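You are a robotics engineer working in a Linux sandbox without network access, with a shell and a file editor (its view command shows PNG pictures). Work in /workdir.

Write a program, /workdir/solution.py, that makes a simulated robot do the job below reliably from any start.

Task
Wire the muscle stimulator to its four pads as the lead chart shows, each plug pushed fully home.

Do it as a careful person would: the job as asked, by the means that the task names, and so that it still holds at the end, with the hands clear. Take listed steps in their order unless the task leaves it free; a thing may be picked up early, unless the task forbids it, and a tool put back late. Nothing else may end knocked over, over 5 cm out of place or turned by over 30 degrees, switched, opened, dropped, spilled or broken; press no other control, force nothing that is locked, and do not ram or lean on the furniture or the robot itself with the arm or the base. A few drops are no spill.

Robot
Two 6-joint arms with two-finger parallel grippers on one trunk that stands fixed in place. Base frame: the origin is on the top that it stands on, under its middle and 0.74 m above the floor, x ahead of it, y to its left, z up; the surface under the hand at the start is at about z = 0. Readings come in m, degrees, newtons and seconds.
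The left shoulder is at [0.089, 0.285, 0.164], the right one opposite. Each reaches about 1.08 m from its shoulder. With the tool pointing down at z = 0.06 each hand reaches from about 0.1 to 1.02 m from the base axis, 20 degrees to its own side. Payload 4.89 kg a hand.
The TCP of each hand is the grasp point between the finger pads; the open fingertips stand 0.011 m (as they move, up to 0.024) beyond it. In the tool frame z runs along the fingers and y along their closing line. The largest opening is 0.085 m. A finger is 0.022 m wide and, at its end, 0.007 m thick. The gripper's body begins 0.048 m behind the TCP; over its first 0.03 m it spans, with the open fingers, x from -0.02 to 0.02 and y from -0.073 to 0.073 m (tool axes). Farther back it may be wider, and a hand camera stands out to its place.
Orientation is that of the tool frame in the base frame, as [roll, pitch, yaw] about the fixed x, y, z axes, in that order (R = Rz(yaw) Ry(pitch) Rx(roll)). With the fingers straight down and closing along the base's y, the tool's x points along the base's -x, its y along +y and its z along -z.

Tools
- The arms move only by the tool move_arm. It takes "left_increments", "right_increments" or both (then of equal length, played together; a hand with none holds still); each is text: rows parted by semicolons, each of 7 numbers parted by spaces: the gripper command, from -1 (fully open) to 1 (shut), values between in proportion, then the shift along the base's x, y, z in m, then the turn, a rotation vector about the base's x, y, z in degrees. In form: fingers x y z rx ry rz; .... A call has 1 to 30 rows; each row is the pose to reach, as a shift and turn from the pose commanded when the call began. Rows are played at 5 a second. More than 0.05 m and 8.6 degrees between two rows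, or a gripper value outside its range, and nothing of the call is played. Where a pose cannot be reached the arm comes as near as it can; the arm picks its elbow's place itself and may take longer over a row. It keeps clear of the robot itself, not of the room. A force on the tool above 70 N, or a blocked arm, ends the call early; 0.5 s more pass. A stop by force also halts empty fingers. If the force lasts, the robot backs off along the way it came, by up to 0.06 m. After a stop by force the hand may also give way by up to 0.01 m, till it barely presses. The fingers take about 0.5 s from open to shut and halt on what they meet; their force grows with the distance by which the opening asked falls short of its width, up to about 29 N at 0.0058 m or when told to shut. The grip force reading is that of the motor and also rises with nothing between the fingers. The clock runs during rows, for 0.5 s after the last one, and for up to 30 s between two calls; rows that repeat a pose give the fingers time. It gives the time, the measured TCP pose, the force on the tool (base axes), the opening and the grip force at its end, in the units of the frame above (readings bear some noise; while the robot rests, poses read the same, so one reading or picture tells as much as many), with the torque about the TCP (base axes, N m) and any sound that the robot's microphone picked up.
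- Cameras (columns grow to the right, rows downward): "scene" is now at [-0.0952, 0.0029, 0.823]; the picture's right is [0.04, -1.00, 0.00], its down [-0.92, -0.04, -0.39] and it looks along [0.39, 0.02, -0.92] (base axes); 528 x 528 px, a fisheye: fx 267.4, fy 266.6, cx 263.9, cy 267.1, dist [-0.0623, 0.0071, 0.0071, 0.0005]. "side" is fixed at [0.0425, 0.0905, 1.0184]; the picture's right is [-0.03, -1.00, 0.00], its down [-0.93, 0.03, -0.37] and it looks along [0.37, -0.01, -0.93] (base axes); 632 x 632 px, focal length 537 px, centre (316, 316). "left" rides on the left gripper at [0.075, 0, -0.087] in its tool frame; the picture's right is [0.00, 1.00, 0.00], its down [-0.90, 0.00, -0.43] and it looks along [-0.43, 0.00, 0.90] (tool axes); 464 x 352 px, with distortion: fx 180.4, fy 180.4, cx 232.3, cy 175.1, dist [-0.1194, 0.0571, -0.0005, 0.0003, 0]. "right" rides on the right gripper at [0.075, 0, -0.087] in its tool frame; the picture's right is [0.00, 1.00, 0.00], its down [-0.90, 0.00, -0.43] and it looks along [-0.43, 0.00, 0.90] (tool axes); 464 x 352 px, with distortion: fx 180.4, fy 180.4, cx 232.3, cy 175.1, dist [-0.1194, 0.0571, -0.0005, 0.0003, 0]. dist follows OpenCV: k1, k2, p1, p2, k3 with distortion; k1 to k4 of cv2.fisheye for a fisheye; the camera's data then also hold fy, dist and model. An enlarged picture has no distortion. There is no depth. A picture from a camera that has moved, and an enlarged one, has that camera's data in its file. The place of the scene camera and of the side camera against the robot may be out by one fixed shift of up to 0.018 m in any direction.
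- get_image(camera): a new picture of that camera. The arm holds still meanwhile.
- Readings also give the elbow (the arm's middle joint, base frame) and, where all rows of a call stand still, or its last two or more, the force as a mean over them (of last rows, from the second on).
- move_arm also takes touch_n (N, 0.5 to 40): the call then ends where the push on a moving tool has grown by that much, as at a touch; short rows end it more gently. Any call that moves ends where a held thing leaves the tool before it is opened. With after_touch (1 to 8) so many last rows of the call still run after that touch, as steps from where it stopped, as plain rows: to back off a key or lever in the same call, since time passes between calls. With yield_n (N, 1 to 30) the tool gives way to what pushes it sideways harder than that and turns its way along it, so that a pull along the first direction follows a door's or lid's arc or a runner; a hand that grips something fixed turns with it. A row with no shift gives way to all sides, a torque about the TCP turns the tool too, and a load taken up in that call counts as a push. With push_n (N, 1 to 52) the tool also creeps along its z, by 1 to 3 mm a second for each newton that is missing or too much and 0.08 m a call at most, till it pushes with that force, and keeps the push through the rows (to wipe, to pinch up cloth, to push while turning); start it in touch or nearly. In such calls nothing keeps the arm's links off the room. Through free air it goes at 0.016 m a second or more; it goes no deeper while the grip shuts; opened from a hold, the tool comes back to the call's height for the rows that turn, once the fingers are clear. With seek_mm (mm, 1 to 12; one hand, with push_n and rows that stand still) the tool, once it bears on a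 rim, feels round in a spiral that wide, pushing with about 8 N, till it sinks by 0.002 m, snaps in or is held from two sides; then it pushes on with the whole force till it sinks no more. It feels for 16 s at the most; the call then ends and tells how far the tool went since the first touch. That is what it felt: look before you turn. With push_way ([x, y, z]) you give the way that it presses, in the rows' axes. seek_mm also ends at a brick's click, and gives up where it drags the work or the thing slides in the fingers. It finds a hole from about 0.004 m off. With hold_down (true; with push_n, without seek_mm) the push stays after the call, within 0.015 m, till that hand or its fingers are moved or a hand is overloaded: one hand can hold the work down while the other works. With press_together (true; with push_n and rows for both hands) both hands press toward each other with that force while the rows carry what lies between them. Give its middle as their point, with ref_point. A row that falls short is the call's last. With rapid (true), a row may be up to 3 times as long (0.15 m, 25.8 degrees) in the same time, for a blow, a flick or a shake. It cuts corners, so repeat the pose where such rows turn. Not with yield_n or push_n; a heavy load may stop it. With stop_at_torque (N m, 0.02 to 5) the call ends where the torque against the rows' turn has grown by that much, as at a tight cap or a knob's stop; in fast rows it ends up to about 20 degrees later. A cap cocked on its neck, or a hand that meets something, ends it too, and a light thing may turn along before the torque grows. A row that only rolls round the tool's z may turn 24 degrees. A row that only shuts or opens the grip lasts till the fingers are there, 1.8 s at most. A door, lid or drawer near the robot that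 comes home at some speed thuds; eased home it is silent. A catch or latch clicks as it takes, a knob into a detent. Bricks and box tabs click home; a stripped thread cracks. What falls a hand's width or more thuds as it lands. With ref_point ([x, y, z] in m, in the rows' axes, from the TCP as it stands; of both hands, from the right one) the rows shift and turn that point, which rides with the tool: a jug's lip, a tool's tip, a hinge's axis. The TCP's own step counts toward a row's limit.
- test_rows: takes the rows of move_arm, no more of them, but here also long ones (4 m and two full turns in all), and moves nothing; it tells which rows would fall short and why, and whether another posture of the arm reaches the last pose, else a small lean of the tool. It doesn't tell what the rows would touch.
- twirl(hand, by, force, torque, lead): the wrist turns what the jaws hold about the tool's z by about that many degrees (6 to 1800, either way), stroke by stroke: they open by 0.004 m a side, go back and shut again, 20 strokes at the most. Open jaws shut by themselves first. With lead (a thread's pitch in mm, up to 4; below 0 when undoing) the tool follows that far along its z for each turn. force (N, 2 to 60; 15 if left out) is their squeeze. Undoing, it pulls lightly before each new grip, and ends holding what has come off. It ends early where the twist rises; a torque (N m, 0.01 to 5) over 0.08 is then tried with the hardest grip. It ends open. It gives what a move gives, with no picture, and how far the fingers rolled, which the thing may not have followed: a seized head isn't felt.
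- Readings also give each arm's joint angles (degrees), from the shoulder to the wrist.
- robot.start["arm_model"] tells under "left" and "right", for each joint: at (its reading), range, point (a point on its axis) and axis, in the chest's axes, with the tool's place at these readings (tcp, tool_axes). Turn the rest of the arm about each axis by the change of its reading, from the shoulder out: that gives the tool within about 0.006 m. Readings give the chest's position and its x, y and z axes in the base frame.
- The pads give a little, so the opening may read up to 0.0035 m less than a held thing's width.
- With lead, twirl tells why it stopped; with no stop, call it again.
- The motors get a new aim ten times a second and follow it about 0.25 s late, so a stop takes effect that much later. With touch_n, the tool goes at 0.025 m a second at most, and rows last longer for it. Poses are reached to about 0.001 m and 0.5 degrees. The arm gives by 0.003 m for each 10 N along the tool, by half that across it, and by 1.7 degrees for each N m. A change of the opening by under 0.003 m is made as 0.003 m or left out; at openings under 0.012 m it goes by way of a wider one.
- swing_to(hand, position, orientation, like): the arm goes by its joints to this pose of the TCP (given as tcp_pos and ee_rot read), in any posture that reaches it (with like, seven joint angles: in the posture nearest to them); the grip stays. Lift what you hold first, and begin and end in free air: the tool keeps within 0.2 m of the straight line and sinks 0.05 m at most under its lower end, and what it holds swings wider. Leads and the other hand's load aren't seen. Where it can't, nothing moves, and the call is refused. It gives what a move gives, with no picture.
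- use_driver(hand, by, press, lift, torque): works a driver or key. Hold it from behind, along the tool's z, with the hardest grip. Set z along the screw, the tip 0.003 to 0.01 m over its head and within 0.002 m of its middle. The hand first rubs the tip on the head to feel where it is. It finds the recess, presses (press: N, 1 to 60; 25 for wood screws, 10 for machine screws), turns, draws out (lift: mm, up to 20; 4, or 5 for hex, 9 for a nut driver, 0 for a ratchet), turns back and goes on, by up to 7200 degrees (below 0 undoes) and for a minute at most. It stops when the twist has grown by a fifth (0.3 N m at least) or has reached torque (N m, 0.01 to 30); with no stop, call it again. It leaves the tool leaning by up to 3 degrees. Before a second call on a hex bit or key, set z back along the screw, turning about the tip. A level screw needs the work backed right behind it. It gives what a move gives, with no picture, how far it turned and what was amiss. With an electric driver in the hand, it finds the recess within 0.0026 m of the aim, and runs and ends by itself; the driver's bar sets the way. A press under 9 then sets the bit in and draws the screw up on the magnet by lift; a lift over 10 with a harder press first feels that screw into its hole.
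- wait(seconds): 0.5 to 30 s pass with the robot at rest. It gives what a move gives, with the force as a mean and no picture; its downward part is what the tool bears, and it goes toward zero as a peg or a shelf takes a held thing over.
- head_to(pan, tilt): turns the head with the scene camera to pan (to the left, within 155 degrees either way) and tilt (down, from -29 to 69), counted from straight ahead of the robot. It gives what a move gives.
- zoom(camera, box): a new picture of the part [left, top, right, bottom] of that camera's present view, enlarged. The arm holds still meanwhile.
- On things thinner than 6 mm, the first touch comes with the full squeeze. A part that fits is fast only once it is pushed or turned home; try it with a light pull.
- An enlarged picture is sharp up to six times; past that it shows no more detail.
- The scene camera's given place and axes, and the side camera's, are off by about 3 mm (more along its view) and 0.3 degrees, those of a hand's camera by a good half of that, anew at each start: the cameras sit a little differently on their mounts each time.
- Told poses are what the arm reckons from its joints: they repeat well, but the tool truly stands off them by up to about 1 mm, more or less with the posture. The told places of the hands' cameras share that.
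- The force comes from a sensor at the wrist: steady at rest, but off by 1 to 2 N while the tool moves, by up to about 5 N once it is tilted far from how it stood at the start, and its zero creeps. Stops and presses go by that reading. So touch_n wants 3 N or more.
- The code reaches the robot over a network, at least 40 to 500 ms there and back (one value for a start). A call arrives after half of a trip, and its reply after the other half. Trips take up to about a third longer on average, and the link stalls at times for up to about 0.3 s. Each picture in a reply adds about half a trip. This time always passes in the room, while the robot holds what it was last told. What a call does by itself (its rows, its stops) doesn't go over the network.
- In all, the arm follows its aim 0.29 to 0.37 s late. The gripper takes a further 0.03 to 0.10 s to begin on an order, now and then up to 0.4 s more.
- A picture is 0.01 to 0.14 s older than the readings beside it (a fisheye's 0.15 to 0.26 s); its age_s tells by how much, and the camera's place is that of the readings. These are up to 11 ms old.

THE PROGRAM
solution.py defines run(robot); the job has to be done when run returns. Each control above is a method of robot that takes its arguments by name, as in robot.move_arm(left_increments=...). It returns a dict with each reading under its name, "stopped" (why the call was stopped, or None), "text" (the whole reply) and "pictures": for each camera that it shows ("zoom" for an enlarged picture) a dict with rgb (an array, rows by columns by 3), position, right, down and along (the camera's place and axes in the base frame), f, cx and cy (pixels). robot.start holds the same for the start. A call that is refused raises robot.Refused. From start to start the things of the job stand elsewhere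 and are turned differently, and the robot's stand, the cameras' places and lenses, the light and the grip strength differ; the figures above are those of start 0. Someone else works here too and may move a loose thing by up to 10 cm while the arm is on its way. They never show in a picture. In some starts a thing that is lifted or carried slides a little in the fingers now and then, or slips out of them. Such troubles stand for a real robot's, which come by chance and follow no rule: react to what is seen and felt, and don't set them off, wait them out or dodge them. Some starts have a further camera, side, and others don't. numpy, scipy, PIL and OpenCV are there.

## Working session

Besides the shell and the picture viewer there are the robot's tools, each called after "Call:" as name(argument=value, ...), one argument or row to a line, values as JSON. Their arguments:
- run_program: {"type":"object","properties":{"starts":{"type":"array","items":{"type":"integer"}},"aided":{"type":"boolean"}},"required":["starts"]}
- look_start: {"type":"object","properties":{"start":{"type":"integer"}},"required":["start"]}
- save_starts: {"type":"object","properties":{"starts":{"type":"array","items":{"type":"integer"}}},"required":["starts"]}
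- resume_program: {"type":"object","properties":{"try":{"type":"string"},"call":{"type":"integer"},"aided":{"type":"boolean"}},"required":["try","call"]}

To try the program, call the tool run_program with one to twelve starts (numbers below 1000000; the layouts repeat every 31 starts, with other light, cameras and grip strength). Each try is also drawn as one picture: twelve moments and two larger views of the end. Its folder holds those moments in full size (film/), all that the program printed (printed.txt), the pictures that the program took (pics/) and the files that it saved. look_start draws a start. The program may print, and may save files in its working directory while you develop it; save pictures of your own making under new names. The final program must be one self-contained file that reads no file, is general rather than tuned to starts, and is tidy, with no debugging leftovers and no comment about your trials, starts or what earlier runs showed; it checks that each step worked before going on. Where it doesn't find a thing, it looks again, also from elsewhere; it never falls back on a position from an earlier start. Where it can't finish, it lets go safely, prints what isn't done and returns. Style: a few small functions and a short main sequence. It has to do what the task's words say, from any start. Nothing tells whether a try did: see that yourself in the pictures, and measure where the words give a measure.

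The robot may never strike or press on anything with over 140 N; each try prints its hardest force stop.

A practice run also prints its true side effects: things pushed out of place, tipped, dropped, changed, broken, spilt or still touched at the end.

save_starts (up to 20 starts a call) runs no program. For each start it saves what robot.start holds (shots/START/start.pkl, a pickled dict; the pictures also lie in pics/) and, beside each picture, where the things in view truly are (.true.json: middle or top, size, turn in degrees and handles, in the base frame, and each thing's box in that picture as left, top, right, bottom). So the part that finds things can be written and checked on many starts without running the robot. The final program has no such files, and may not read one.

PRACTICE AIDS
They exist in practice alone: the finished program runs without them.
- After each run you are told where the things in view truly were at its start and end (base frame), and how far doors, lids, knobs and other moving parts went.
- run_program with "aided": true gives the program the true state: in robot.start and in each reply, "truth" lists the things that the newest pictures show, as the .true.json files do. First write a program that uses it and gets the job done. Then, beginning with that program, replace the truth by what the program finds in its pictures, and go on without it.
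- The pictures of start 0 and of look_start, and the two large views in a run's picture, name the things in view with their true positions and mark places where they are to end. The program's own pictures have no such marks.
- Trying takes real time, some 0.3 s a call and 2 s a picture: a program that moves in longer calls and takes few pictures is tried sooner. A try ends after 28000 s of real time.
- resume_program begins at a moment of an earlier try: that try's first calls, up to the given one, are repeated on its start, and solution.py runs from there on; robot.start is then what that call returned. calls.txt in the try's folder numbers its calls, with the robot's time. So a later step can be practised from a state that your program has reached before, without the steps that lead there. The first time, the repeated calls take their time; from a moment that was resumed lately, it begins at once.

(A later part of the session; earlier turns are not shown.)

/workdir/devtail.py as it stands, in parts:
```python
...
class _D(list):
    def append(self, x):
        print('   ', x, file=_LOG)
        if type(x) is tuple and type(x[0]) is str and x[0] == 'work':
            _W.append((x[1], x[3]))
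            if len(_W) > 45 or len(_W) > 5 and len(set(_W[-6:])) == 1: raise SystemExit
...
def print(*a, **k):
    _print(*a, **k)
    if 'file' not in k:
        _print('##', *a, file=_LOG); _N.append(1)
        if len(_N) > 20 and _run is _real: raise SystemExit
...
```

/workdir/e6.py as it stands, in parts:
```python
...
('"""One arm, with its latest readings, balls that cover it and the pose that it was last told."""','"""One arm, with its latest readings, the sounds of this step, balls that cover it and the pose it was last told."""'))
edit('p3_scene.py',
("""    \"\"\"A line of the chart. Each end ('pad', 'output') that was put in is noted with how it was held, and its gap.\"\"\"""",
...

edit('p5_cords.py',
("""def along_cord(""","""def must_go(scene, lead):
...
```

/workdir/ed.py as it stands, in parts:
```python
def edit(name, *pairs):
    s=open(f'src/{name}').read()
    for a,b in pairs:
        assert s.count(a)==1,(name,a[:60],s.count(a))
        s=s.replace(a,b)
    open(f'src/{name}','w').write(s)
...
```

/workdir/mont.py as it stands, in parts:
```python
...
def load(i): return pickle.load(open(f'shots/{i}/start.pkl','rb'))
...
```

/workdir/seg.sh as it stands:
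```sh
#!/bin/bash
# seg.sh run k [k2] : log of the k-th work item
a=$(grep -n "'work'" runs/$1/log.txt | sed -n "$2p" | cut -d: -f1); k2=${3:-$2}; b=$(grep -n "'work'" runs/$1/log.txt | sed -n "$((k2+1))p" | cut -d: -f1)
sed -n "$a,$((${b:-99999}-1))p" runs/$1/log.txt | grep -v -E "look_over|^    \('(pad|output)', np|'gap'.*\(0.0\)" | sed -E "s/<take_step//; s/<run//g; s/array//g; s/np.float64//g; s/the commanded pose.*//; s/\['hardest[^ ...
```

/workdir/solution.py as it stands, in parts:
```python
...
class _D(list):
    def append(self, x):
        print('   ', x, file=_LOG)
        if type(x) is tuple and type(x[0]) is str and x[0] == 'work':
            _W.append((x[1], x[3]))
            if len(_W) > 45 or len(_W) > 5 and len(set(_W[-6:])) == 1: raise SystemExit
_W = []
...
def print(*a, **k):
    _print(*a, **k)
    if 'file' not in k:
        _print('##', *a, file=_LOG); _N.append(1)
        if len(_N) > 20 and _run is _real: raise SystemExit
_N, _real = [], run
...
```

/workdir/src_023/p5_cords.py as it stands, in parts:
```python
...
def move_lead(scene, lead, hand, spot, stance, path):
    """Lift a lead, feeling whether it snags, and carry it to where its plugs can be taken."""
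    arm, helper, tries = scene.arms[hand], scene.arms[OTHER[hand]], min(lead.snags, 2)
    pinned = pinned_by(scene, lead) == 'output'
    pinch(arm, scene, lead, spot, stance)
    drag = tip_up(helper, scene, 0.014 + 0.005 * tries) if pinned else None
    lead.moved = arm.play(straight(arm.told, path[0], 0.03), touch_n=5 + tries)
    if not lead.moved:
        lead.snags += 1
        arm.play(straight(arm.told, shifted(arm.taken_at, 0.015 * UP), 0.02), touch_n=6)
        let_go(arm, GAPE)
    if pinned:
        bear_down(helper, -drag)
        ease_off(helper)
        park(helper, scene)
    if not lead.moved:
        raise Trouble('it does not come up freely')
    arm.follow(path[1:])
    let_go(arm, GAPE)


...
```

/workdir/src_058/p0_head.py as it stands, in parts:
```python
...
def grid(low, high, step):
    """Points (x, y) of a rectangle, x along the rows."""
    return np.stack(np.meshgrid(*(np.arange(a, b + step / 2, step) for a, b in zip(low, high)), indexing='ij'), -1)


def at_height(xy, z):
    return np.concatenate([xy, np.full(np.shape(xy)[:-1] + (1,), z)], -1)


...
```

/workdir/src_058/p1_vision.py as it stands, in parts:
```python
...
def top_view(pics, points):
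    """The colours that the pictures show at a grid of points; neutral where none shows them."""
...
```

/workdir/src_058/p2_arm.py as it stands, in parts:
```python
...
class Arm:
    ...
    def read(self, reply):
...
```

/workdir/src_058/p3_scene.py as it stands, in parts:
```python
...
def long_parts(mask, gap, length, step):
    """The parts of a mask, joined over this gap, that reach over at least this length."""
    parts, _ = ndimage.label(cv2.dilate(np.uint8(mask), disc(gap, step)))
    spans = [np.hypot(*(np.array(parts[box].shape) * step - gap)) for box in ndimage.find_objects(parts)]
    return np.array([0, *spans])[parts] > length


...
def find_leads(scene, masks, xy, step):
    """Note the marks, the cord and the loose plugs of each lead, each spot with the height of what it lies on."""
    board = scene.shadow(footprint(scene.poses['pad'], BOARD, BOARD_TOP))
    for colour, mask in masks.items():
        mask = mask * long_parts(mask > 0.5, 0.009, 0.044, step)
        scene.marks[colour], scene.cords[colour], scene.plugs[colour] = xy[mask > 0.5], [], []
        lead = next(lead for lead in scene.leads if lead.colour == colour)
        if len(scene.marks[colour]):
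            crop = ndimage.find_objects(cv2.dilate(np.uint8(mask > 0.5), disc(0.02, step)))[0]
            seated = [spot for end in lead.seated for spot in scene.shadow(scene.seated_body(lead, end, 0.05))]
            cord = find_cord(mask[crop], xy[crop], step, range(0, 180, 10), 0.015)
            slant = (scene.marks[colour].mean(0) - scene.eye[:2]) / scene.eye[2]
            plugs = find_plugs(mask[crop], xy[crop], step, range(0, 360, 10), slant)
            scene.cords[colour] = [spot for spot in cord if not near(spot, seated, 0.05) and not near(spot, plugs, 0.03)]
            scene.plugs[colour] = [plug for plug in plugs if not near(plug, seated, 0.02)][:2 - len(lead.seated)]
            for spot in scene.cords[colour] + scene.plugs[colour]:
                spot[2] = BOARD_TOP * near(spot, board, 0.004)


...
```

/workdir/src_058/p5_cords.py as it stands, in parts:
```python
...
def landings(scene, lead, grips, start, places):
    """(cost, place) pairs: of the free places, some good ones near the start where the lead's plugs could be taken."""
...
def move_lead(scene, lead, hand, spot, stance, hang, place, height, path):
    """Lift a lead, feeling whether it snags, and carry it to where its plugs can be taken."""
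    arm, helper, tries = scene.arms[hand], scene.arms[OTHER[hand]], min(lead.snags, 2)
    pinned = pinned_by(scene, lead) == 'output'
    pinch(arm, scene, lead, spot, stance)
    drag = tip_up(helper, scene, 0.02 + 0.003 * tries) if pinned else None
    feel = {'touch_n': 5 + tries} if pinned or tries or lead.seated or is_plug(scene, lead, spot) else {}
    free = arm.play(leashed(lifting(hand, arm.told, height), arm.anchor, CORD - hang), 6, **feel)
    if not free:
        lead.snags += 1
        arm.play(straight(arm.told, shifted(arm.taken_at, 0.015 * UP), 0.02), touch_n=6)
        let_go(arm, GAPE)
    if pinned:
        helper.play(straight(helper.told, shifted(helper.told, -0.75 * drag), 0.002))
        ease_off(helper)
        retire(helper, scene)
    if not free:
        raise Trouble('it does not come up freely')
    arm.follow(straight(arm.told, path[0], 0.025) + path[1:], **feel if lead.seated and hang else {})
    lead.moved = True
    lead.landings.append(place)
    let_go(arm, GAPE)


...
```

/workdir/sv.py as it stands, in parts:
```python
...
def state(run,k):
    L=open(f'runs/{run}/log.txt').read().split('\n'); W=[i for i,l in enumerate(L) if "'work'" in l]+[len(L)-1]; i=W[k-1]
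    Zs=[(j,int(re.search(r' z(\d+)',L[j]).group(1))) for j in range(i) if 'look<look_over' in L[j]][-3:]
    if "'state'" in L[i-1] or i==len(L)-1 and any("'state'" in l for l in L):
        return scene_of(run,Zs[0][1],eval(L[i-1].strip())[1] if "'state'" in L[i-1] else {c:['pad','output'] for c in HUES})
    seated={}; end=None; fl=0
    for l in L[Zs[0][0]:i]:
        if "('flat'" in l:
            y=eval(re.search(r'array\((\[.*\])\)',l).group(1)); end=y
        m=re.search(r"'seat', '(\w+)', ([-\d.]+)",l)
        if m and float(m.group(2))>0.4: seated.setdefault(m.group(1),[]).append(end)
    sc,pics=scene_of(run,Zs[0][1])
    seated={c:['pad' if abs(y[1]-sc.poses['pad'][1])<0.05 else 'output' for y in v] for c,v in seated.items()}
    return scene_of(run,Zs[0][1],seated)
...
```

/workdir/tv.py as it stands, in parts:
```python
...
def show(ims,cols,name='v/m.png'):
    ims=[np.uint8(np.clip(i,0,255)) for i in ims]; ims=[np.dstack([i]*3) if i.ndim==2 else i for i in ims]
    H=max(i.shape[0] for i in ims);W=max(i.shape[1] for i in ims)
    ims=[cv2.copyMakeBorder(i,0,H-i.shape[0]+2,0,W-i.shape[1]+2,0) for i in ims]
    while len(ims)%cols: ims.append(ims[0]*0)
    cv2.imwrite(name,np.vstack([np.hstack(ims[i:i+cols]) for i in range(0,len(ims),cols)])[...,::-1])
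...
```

View /workdir/v/m.png

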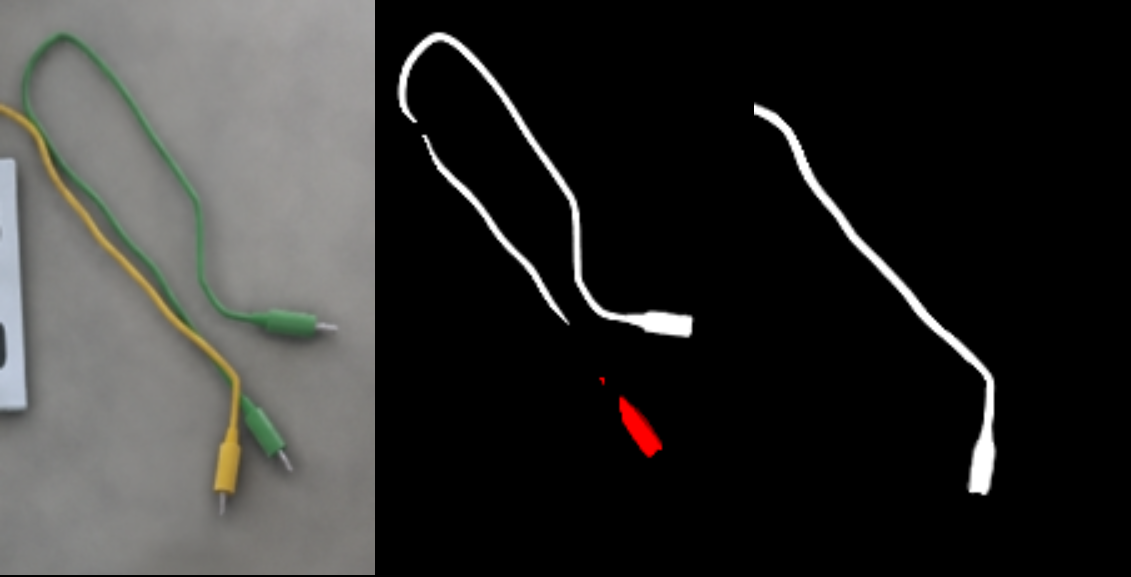

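```bash
cd /workdir; cat > e.py <<'E'
from ed import *
edit('p3_scene.py',
("""    for colour, mask in masks.items():
        mask = mask * long_parts(mask > 0.5, 0.009, 0.044, step)
""","""    joined = long_parts(sum(masks.values()) > 0.5, 0.009, 0.044, step)  # One cord may cut a piece off another.
    for colour, mask in masks.items():
        mask = mask * joined * long_parts(mask > 0.5, 0.009, 0.025, step)
"""))
E
python e.py; ./build.sh; cat > q.py <<'E'
from sv import *
import sys
G=find_leads.__globals__
cap={}
def fake(scene,masks,xy,step): cap.update(masks=masks,xy=xy); raise KeyError
G['find_leads']=fake
ims=[]
for run in sys.argv[2:]:
    n=len([l for l in open(f'runs/{run}/log.txt').read().split('\n') if "'work'" in l])
    for k in range(1,n+2,2):
        cap.clear()
        try: state(run,k)
        except KeyError: pass
        except Exception as e: print(run,k,'err',e); continue
        if not cap: continue
        masks,xy,step=cap['masks'],cap['xy'],0.0015
        joined=long_parts(sum(masks.values())>0.5,0.009,0.044,step)
        for c,m in masks.items():
            old=(m>0.5)&long_parts(m>0.5,0.009,0.044,step); new=(m>0.5)&joined&long_parts(m>0.5,0.009,0.025,step)
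            d=new^old
            if d.any():
                print(run,k,c,xy[d].mean(0).round(2),round(d.sum()*2.25),(old&~new).sum(),flush=True)
                i,j=np.argwhere(d)[d.sum()//2]
                pics=None
                ims.append((run,k,c,xy[i,j]))
pickle.dump(ims,open(sys.argv[1],'wb'))
E
(python q.py a.pkl 058_start200 058_start73 058_start237 058_start59 057_start31 057_start33 057_start34 057_start38 > o1.txt 2>&1 &  python q.py b.pkl 058_start60 058_start71 058_start66 058_start56 057_start39 057_start43 057_start48 054_start169 > o2.txt 2>&1; wait); cat o1.txt o2.txt
```

```text
058_start200 9 blue [0.3 0. ] 173 0
058_start200 17 blue [0.3 0.3] 148 0
058_start200 19 blue [0.3 0.2] 423 0
058_start200 19 green [ 0.2 -0.1] 403 0
058_start200 21 blue [0.3 0.2] 414 0
058_start200 21 green [ 0.2 -0.1] 405 0
058_start200 23 blue [0.3 0.2] 414 0
058_start200 23 green [ 0.2 -0.1] 403 0
058_start200 25 blue [0.3 0.2] 418 0
058_start200 25 green [ 0.2 -0.1] 410 0
058_start200 27 blue [0.3 0.2] 418 0
058_start200 27 green [ 0.2 -0.1] 403 0
058_start73 11 red [0.3 0.3] 137 0
058_start73 13 red [0.3 0.3] 135 0
058_start73 15 red [0.3 0.3] 104 0
057_start31 1 blue [ 0.4 -0.2] 180 0
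057_start31 11 blue [0.3 0.1] 126 0
057_start31 13 blue [0.3 0.1] 688 0
057_start31 15 blue [0.3 0.1] 763 0
057_start33 13 yellow [0.3 0.5] 36 0
057_start33 15 blue [0.3 0.4] 344 0
057_start33 15 green [0.2 0.3] 119 0
057_start34 9 red [0.2 0.2] 202 0
057_start34 11 red [0.2 0.2] 209 0
057_start34 13 red [0.2 0.2] 209 0
057_start34 15 red [0.2 0.2] 205 0
057_start38 13 green [0.3 0.3] 178 0
058_start60 7 red [0.2 0.2] 304 0
058_start71 5 red [ 0.3 -0.2] 198 0
058_start71 17 green [ 0.4 -0.2] 378 0
058_start71 19 blue [ 0.3 -0.1] 236 0
058_start66 5 blue [ 0.4 -0. ] 140 0
058_start66 5 green [ 0.4 -0. ] 164 0
058_start56 9 green [0.3 0.4] 158 0
058_start56 11 green [0.3 0.4] 166 0
058_start56 13 red [0.2 0.5] 88 0
058_start56 13 green [0.3 0.4] 178 0
057_start39 1 green [0.4 0.6] 196 0
057_start39 3 green [0.4 0.6] 313 0
057_start39 11 green [0.4 0.2] 405 0
057_start39 13 blue [0.4 0.1] 353 0
057_start39 13 green [0.4 0.2] 405 0
057_start48 3 blue [ 0.2 -0.1] 342 0
057_start48 11 green [0.3 0.3] 315 0
057_start48 13 green [0.4 0.3] 439 0
057_start48 15 yellow [0.3 0.3] 171 0
057_start48 15 green [0.3 0.3] 76 0
054_start169 15 red [0.2 0.4] 182 0
054_start169 17 red [0.2 0.4] 173 0
054_start169 17 green [0.3 0.4] 241 0
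```

```bash
cd /workdir; cat > q.py <<'E'
from sv import *
items=pickle.load(open('a.pkl','rb'))+pickle.load(open('b.pkl','rb'))
seen=set(); ims=[]
for run,k,c,p in items:
    key=(run,c,tuple((p*12).round()))
    if key in seen: continue
    seen.add(key)
    L=open(f'runs/{run}/log.txt').read().split('\n'); W=[i for i,l in enumerate(L) if "'work'" in l]+[len(L)-1]; i=W[k-1]
    Zs=[int(re.search(r' z(\d+)',L[j]).group(1)) for j in range(i) if 'look<look_over' in L[j]][-3:]
    pics=[Z(run,n)['pic'] for n in Zs]
    xy=grid(p-0.06,p+0.06,0.0008); im=np.ascontiguousarray(np.uint8(np.clip(vis(top_view(pics,at_height(xy,0.004)))*1.1,0,255))[::-1,::-1])[:150,:150].copy()
    cv2.circle(im,(75,75),18,(255,0,255),1); cv2.putText(im,f'{run[9:]} {k} {c}',(2,12),0,0.4,(255,255,255),1); ims.append(im)
show(ims,8)
E
python q.py
```

```text
(no output)
```

View /workdir/v/m.png

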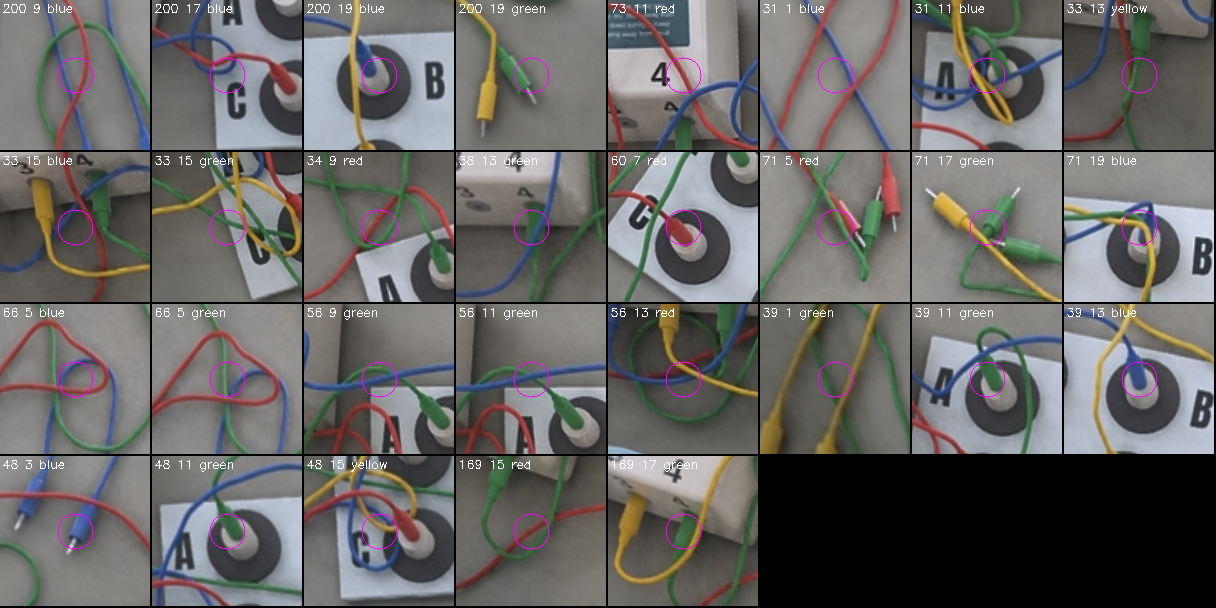

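```bash
cd /workdir; grep -n -B4 -A3 "70 N\|above 70\|hardest" runs/058_start56/log.txt | cut -c1-230 | head -50; W=200 ./seg.sh 058_start71 18 | grep -i "push\|snap\|peck\|seat"; W=200 ./seg.sh 058_start71 2 3 | head -24
```

```text
149-97 t205 bear_down<push_home<plug_in r [0.3694 0.4183 0.0998] [173, 14, -91] F [-7.4, -9.9, 46.3] w 0.0 35.9   
150-98 t207 bear_down<push_home<plug_in r [0.369  0.4179 0.0998] [174, 14, -91] F [4.7, 1.4, 48.0] w 0.0 35.9   
151-99 t209 bear_down<push_home<plug_in r [0.3688 0.4181 0.0997] [174, 14, -91] F [9.9, 2.6, 49.5] w 0.0 36.0   
152-100 t211 bear_down<push_home<plug_in r [0.3687 0.4182 0.0997] [174, 14, -91] F [11.5, -1.0, 51.3] w 0.0 36.5   
153:101 t213 push<push_home<plug_in l [0.2616 0.5772 0.0568] [170, -6, 2] F [5.0, 1.7, -1.0] w 0.0122 44.7  ['stops so far: 1, the hardest at 70 N'] row 10 (right hand): the force on the tool passed its limit at 70 N (the readin
154-    ('pushed', 12.8, array([-1.1519, -2.0549, -0.9768]))
155:102 t215 grip<push_home<plug_in l [0.2616 0.5772 0.0568] [171, -6, 2] F [-0.2, 0.3, 0.5] w 0.0163 0.1  ['stops so far: 1, the hardest at 70 N'] 
156:103 t216 grip<push_home<plug_in l [0.2615 0.5773 0.0568] [171, -6, 2] F [-0.4, 1.0, 0.3] w 0.0122 44.9  ['stops so far: 1, the hardest at 70 N'] 
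157:104 t219 bear_down<push_home<plug_in r [0.3682 0.4179 0.0996] [174, 15, -91] F [-5.4, -7.5, 48.6] w 0.0 0.0  ['stops so far: 1, the hardest at 70 N'] 
158:105 t221 bear_down<push_home<plug_in r [0.3674 0.4177 0.0997] [175, 15, -91] F [3.2, -1.5, 49.2] w 0.0 3.1  ['stops so far: 1, the hardest at 70 N'] 
159:106 t223 bear_down<push_home<plug_in r [0.3665 0.4176 0.1   ] [175, 16, -90] F [6.0, 2.7, 49.3] w 0.0 0.0  ['stops so far: 1, the hardest at 70 N'] 
160:107 t224 bear_down<push_home<plug_in r [0.3657 0.4177 0.1001] [176, 15, -90] F [8.8, -0.6, 49.6] w 0.0 0.1  ['stops so far: 1, the hardest at 70 N'] 
161:108 t226 bear_down<push_home<plug_in r [0.3656 0.4177 0.1001] [176, 16, -90] F [9.8, -0.3, 51.1] w 0.0 1.0  ['stops so far: 1, the hardest at 70 N'] 
162:109 t228 push<push_home<plug_in l [0.267  0.5789 0.0575] [171, -5, 2] F [-17.1, 6.5, 0.8] w 0.0122 44.8 oF [9.2, 0.0, 51.3] ['stops so far: 1, the hardest at 70 N'] 
163:110 t230 push<push_home<plug_in l [0.267  0.5789 0.0576] [171, -4, 2] F [7.5, 4.7, 0.6] w 0.0122 44.9 oF [9.1, 0.0, 51.3] ['stops so far: 1, the hardest at 70 N'] 
164-    ('pushed', 17.8, array([ 3.8287, -3.8035, -1.5223]))
165:111 t232 grip<push_home<plug_in l [0.2669 0.5788 0.0576] [171, -5, 2] F [-0.6, 0.6, 0.5] w 0.0163 0.0 oF [9.2, -0.2, 51.0] ['stops so far: 1, the hardest at 70 N'] 
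166:112 t233 grip<push_home<plug_in l [0.2666 0.5791 0.0579] [171, -5, 2] F [-1.5, 3.0, 0.1] w 0.0122 44.7 oF [9.3, -0.4, 51.0] ['stops so far: 1, the hardest at 70 N'] 
167:113 t235 bear_down<push_home<plug_in r [0.3653 0.4178 0.1001] [176, 16, -90] F [9.8, -0.4, 51.1] w 0.0 0.8  ['stops so far: 1, the hardest at 70 N'] 
168:114 t238 push<push_home<plug_in l [0.2712 0.5811 0.0582] [171, -3, 2] F [-19.6, 9.9, 0.9] w 0.0122 45.0 oF [8.8, -0.7, 51.4] ['stops so far: 1, the hardest at 70 N'] 
169:115 t239 push<push_home<plug_in l [0.2714 0.5812 0.0582] [171, -3, 2] F [5.8, 5.3, 0.6] w 0.0122 44.7 oF [8.8, -0.1, 51.0] ['stops so far: 1, the hardest at 70 N'] 
170-    ('pushed', 21.8, array([ 7.8117, -5.777 , -2.0216]))
171:116 t241 ease_off<push_home<plug_in r [0.3573 0.4154 0.1033] [174, 14, -91] F [-0.6, 1.1, -0.9] w 0.0 0.0  ['stops so far: 1, the hardest at 70 N'] 
172:117 t242 ease_off<push_home<plug_in r [0.3637 0.4011 0.1613] [174, 14, -91] F [-1.1, 0.0, -0.7] w 0.0 0.0 oF [3.1, 4.2, 0.5] ['stops so far: 1, the hardest at 70 N'] 
173:118 t247 rise<retire<push_home r [0.3636 0.4008 0.2597] [174, 14, -91] F [-0.3, 1.0, -1.2] w 0.0 0.0 oF [3.5, 4.1, 0.2] ['stops so far: 1, the hardest at 70 N'] 
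174:119 t253 travel<retire<push_home r [0.3564 0.1252 0.5759] [176, 13, -113] F [0.0, 0.5, -0.7] w 0.0 0.0  ['stops so far: 1, the hardest at 70 N'] 
175:120 t257 travel<retire<push_home r [-0.0394 -0.2136  0.672 ] [-180, 0, -100] F [-0.4, 0.6, -0.3] w 0.0 0.1 oF [3.4, 4.4, 0.7] ['stops so far: 1, the hardest at 70 N'] 
176:121 t260 plug_in<take_step<run l [0.2414 0.574  0.0556] [170, -6, 2] F [0.5, 0.8, 0.7] w 0.0122 44.6  ['stops so far: 1, the hardest at 70 N'] 
177:122 t263 plug_in<take_step<run l [0.2235 0.574  0.1265] [170, -6, 2] F [0.1, 0.2, -0.2] w 0.0122 44.5  ['stops so far: 1, the hardest at 70 N'] 
178:123 t264 take_aim<plug_in<take_step l [0.2729 0.5755 0.1238] [170, -6, 2] F [0.4, 1.2, 0.5] w 0.0122 45.0  ['stops so far: 1, the hardest at 70 N'] 
179-124 z035 look<take_aim<plug_in left real 405
180-    ('flat', np.float64(1.0), array([ 0.3452,  0.508 ,  0.0008, -2.3116, -0.147 , -0.1707]))
181-125 z036 look<check_hold<plug_in left real 406
182-    ('plug', 0.62, array([ 0.03  ,  0.0095, -0.4375, -0.0534, -0.0236, -0.2243]))
183-    ('aside', 1.08, 1.18, 0.0)
184-    ('duck', np.float64(0.048), 0)
185:126 t269 approach<plug_in<take_step l [0.2516 0.5818 0.0556] [170, -6, -1] F [-0.2, 0.7, 0.5] w 0.0122 44.2  ['stops so far: 1, the hardest at 70 N'] 
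186:127 t270 find_hole<plug_in<take_step l [0.2525 0.5819 0.0556] [170, -6, -1] F [-0.4, 0.3, 0.2] w 0.0122 45.5  ['stops so far: 1, the hardest at 70 N'] 
187:128 t274 find_hole<plug_in<take_step l [0.2645 0.582  0.056 ] [170, -6, -1] F [-2.4, 0.1, 1.0] w 0.0122 45.4  ['stops so far: 1, the hardest at 70 N'] 
188-    ('peck', (0, 0), 6.2, (array([0.0044, 0.0012, 0.0205]), array([0.9935, 0.    , 0.1141])))
189:129 t280 travel<brace<push_home r [0.4106 0.1564 0.3576] [-177, 5, -62] F [-0.3, -0.3, -0.3] w 0.0 0.1  ['stops so far: 1, the hardest at 70 N'] 
190:130 t283 travel<brace<push_home r [0.3703 0.403  0.1756] [-166, 3, 0] F [-0.4, 0.5, -1.0] w 0.0 0.0  ['stops so far: 1, the hardest at 70 N'] 
191:131 t285 brace<push_home<plug_in r [0.3679 0.418  0.1182] [-165, 3, 0] F [-0.4, 0.2, -0.8] w 0.0 0.0  ['stops so far: 1, the hardest at 70 N'] 
192:132 t287 bear_down<push_home<plug_in r [0.3674 0.417  0.0983] [-164, 2, 0] F [-8.4, -12.1, 45.1] w 0.0 0.0  ['stops so far: 1, the hardest at 70 N'] 
193:133 t289 bear_down<push_home<plug_in r [0.3671 0.4151 0.0973] [-164, 1, 0] F [5.3, -6.8, 47.9] w 0.0015 6.1  ['stops so far: 1, the hardest at 70 N'] 
194:134 t291 bear_down<push_home<plug_in r [0.367  0.4146 0.097 ] [-163, 1, 0] F [10.8, -0.6, 48.5] w 0.0023 9.1  ['stops so far: 1, the hardest at 70 N'] 
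195:135 t294 push<push_home<plug_in l [0.2752 0.5828 0.0565] [170, -6, -1] F [2.5, 3.4, -0.4] w 0.0122 45.3 oF [9.6, -0.7, 48.3] ['heard: snap', 'stops so far: 1, the hardest at 70 N'] row 11 (left hand): TOUCH; the 
196-    ('pushed', 16.8, array([ 2.8165, -1.1674, -0.7638]))
197:136 t295 ease_off<push_home<plug_in r [0.3601 0.413  0.0991] [-165, 2, 0] F [0.9, 0.7, -0.2] w 0.0 0.0  ['stops so far: 1, the hardest at 70 N'] 
198:137 t297 ease_off<push_home<plug_in r [0.3619 0.3973 0.1572] [-165, 3, 0] F [-0.6, 0.4, -0.6] w 0.0 0.0  ['stops so far: 1, the hardest at 70 N'] 
 ('peck', (0, 0), 4.8, (([ 0.0003, -0.0003, 0.021 ]), ([0.676 , 0. , 0.7369])))
501 t1294 push<push_home<plug_in r [ 0.3176 -0.0034 0.0584] [180, 43, -45] F [-1.7, -0.5, 3.2] w 0.0118 31.0 ['heard: snap'] row 11 (right hand): TOUCH; the
 ('pushed', 14.6, ([ 0.639 , 0.2599, -0.1532]))
 ('work', 'green', ['pad', 'output'], 'move_lead', ([0.225, 0.304, 0. , 0. ]), '')
44 t109 travel<pinch<move_lead l [0.262 0.3038 0.1082] [180, -24, -180] F [0.4, -0.5, -0.4] w 0.0204 0.0 
45 z021 look<sight<pinch left real 211
## green lead: there is no room for the hand
46 t115 travel<retire<withdraw l [-0.0393 0.2137 0.6712] [180, 0, 100] F [0.5, -0.3, 0.2] w 0.0204 0.1 
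 ('landing', 'left', ([0.2025, 0.346 , 0. , 0. ]), (0, -20), (0.036817504127708824), (([ 0.44, 0.01, 0. , -105. ]), 0))
 ('state', {'red': [], 'blue': [], 'yellow': [], 'green': []})
 ('work', 'green', ['pad', 'output'], 'move_lead', ([0.2025, 0.346 , 0. , 0. ]), '')
50 t134 travel<pinch<move_lead l [0.2144 0.1798 0.4143] [170, 2, -127] F [0.3, -0.2, 0.6] w 0.0204 0.1 
51 t139 travel<pinch<move_lead l [0.2313 0.346 0.1101] [180, 20, 0] F [0.9, -0.4, -0.4] w 0.0204 0.1 
52 z025 look<sight<pinch left real 265
## green lead: there is no room for the hand
53 t145 travel<retire<withdraw l [0.2153 0.179 0.4148] [170, 2, -126] F [0.4, -0.2, -0.3] w 0.0204 0.1 
54 t150 travel<retire<withdraw l [-0.0398 0.2141 0.6721] [180, 0, 100] F [0.6, -0.7, 0.1] w 0.0204 0.1 
 ('landing', 'left', ([ 0.2355, 0.352 , 0. , 10. ]), (160, 24), (0.07034866067913376), (([ 0.165, -0.215, 0. , 0. ]), 180))
 ('state', {'red': [], 'blue': [], 'yellow': [], 'green': []})
```

```bash
cd /workdir; cat > e.py <<'E'
from ed import *
edit('p5_cords.py',
("""    lead.moved = True
    lead.landings.append(place)
""","""    if not lead.moved:
        lead.moved, lead.tries = True, 0
    lead.landings.append(place)
"""))
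E
python e.py; f=$(grep -l "len(_W) > 45" *.py src/*.py | grep -v solution); echo $f; sed -i 's/len(_W) > 5 and len(set(_W\[-6:\])) == 1/len(_W) > 11 and len(set(_W[-12:])) == 1/; s/len(_N) > 20/len(_N) > 26/' $f; ./build.sh; grep -n "len(_W) > 45" solution.py; rm -rf src_059; cp -r src src_059
```

```text
devtail.py
2192:            if len(_W) > 45 or len(_W) > 11 and len(set(_W[-12:])) == 1: raise SystemExit
```

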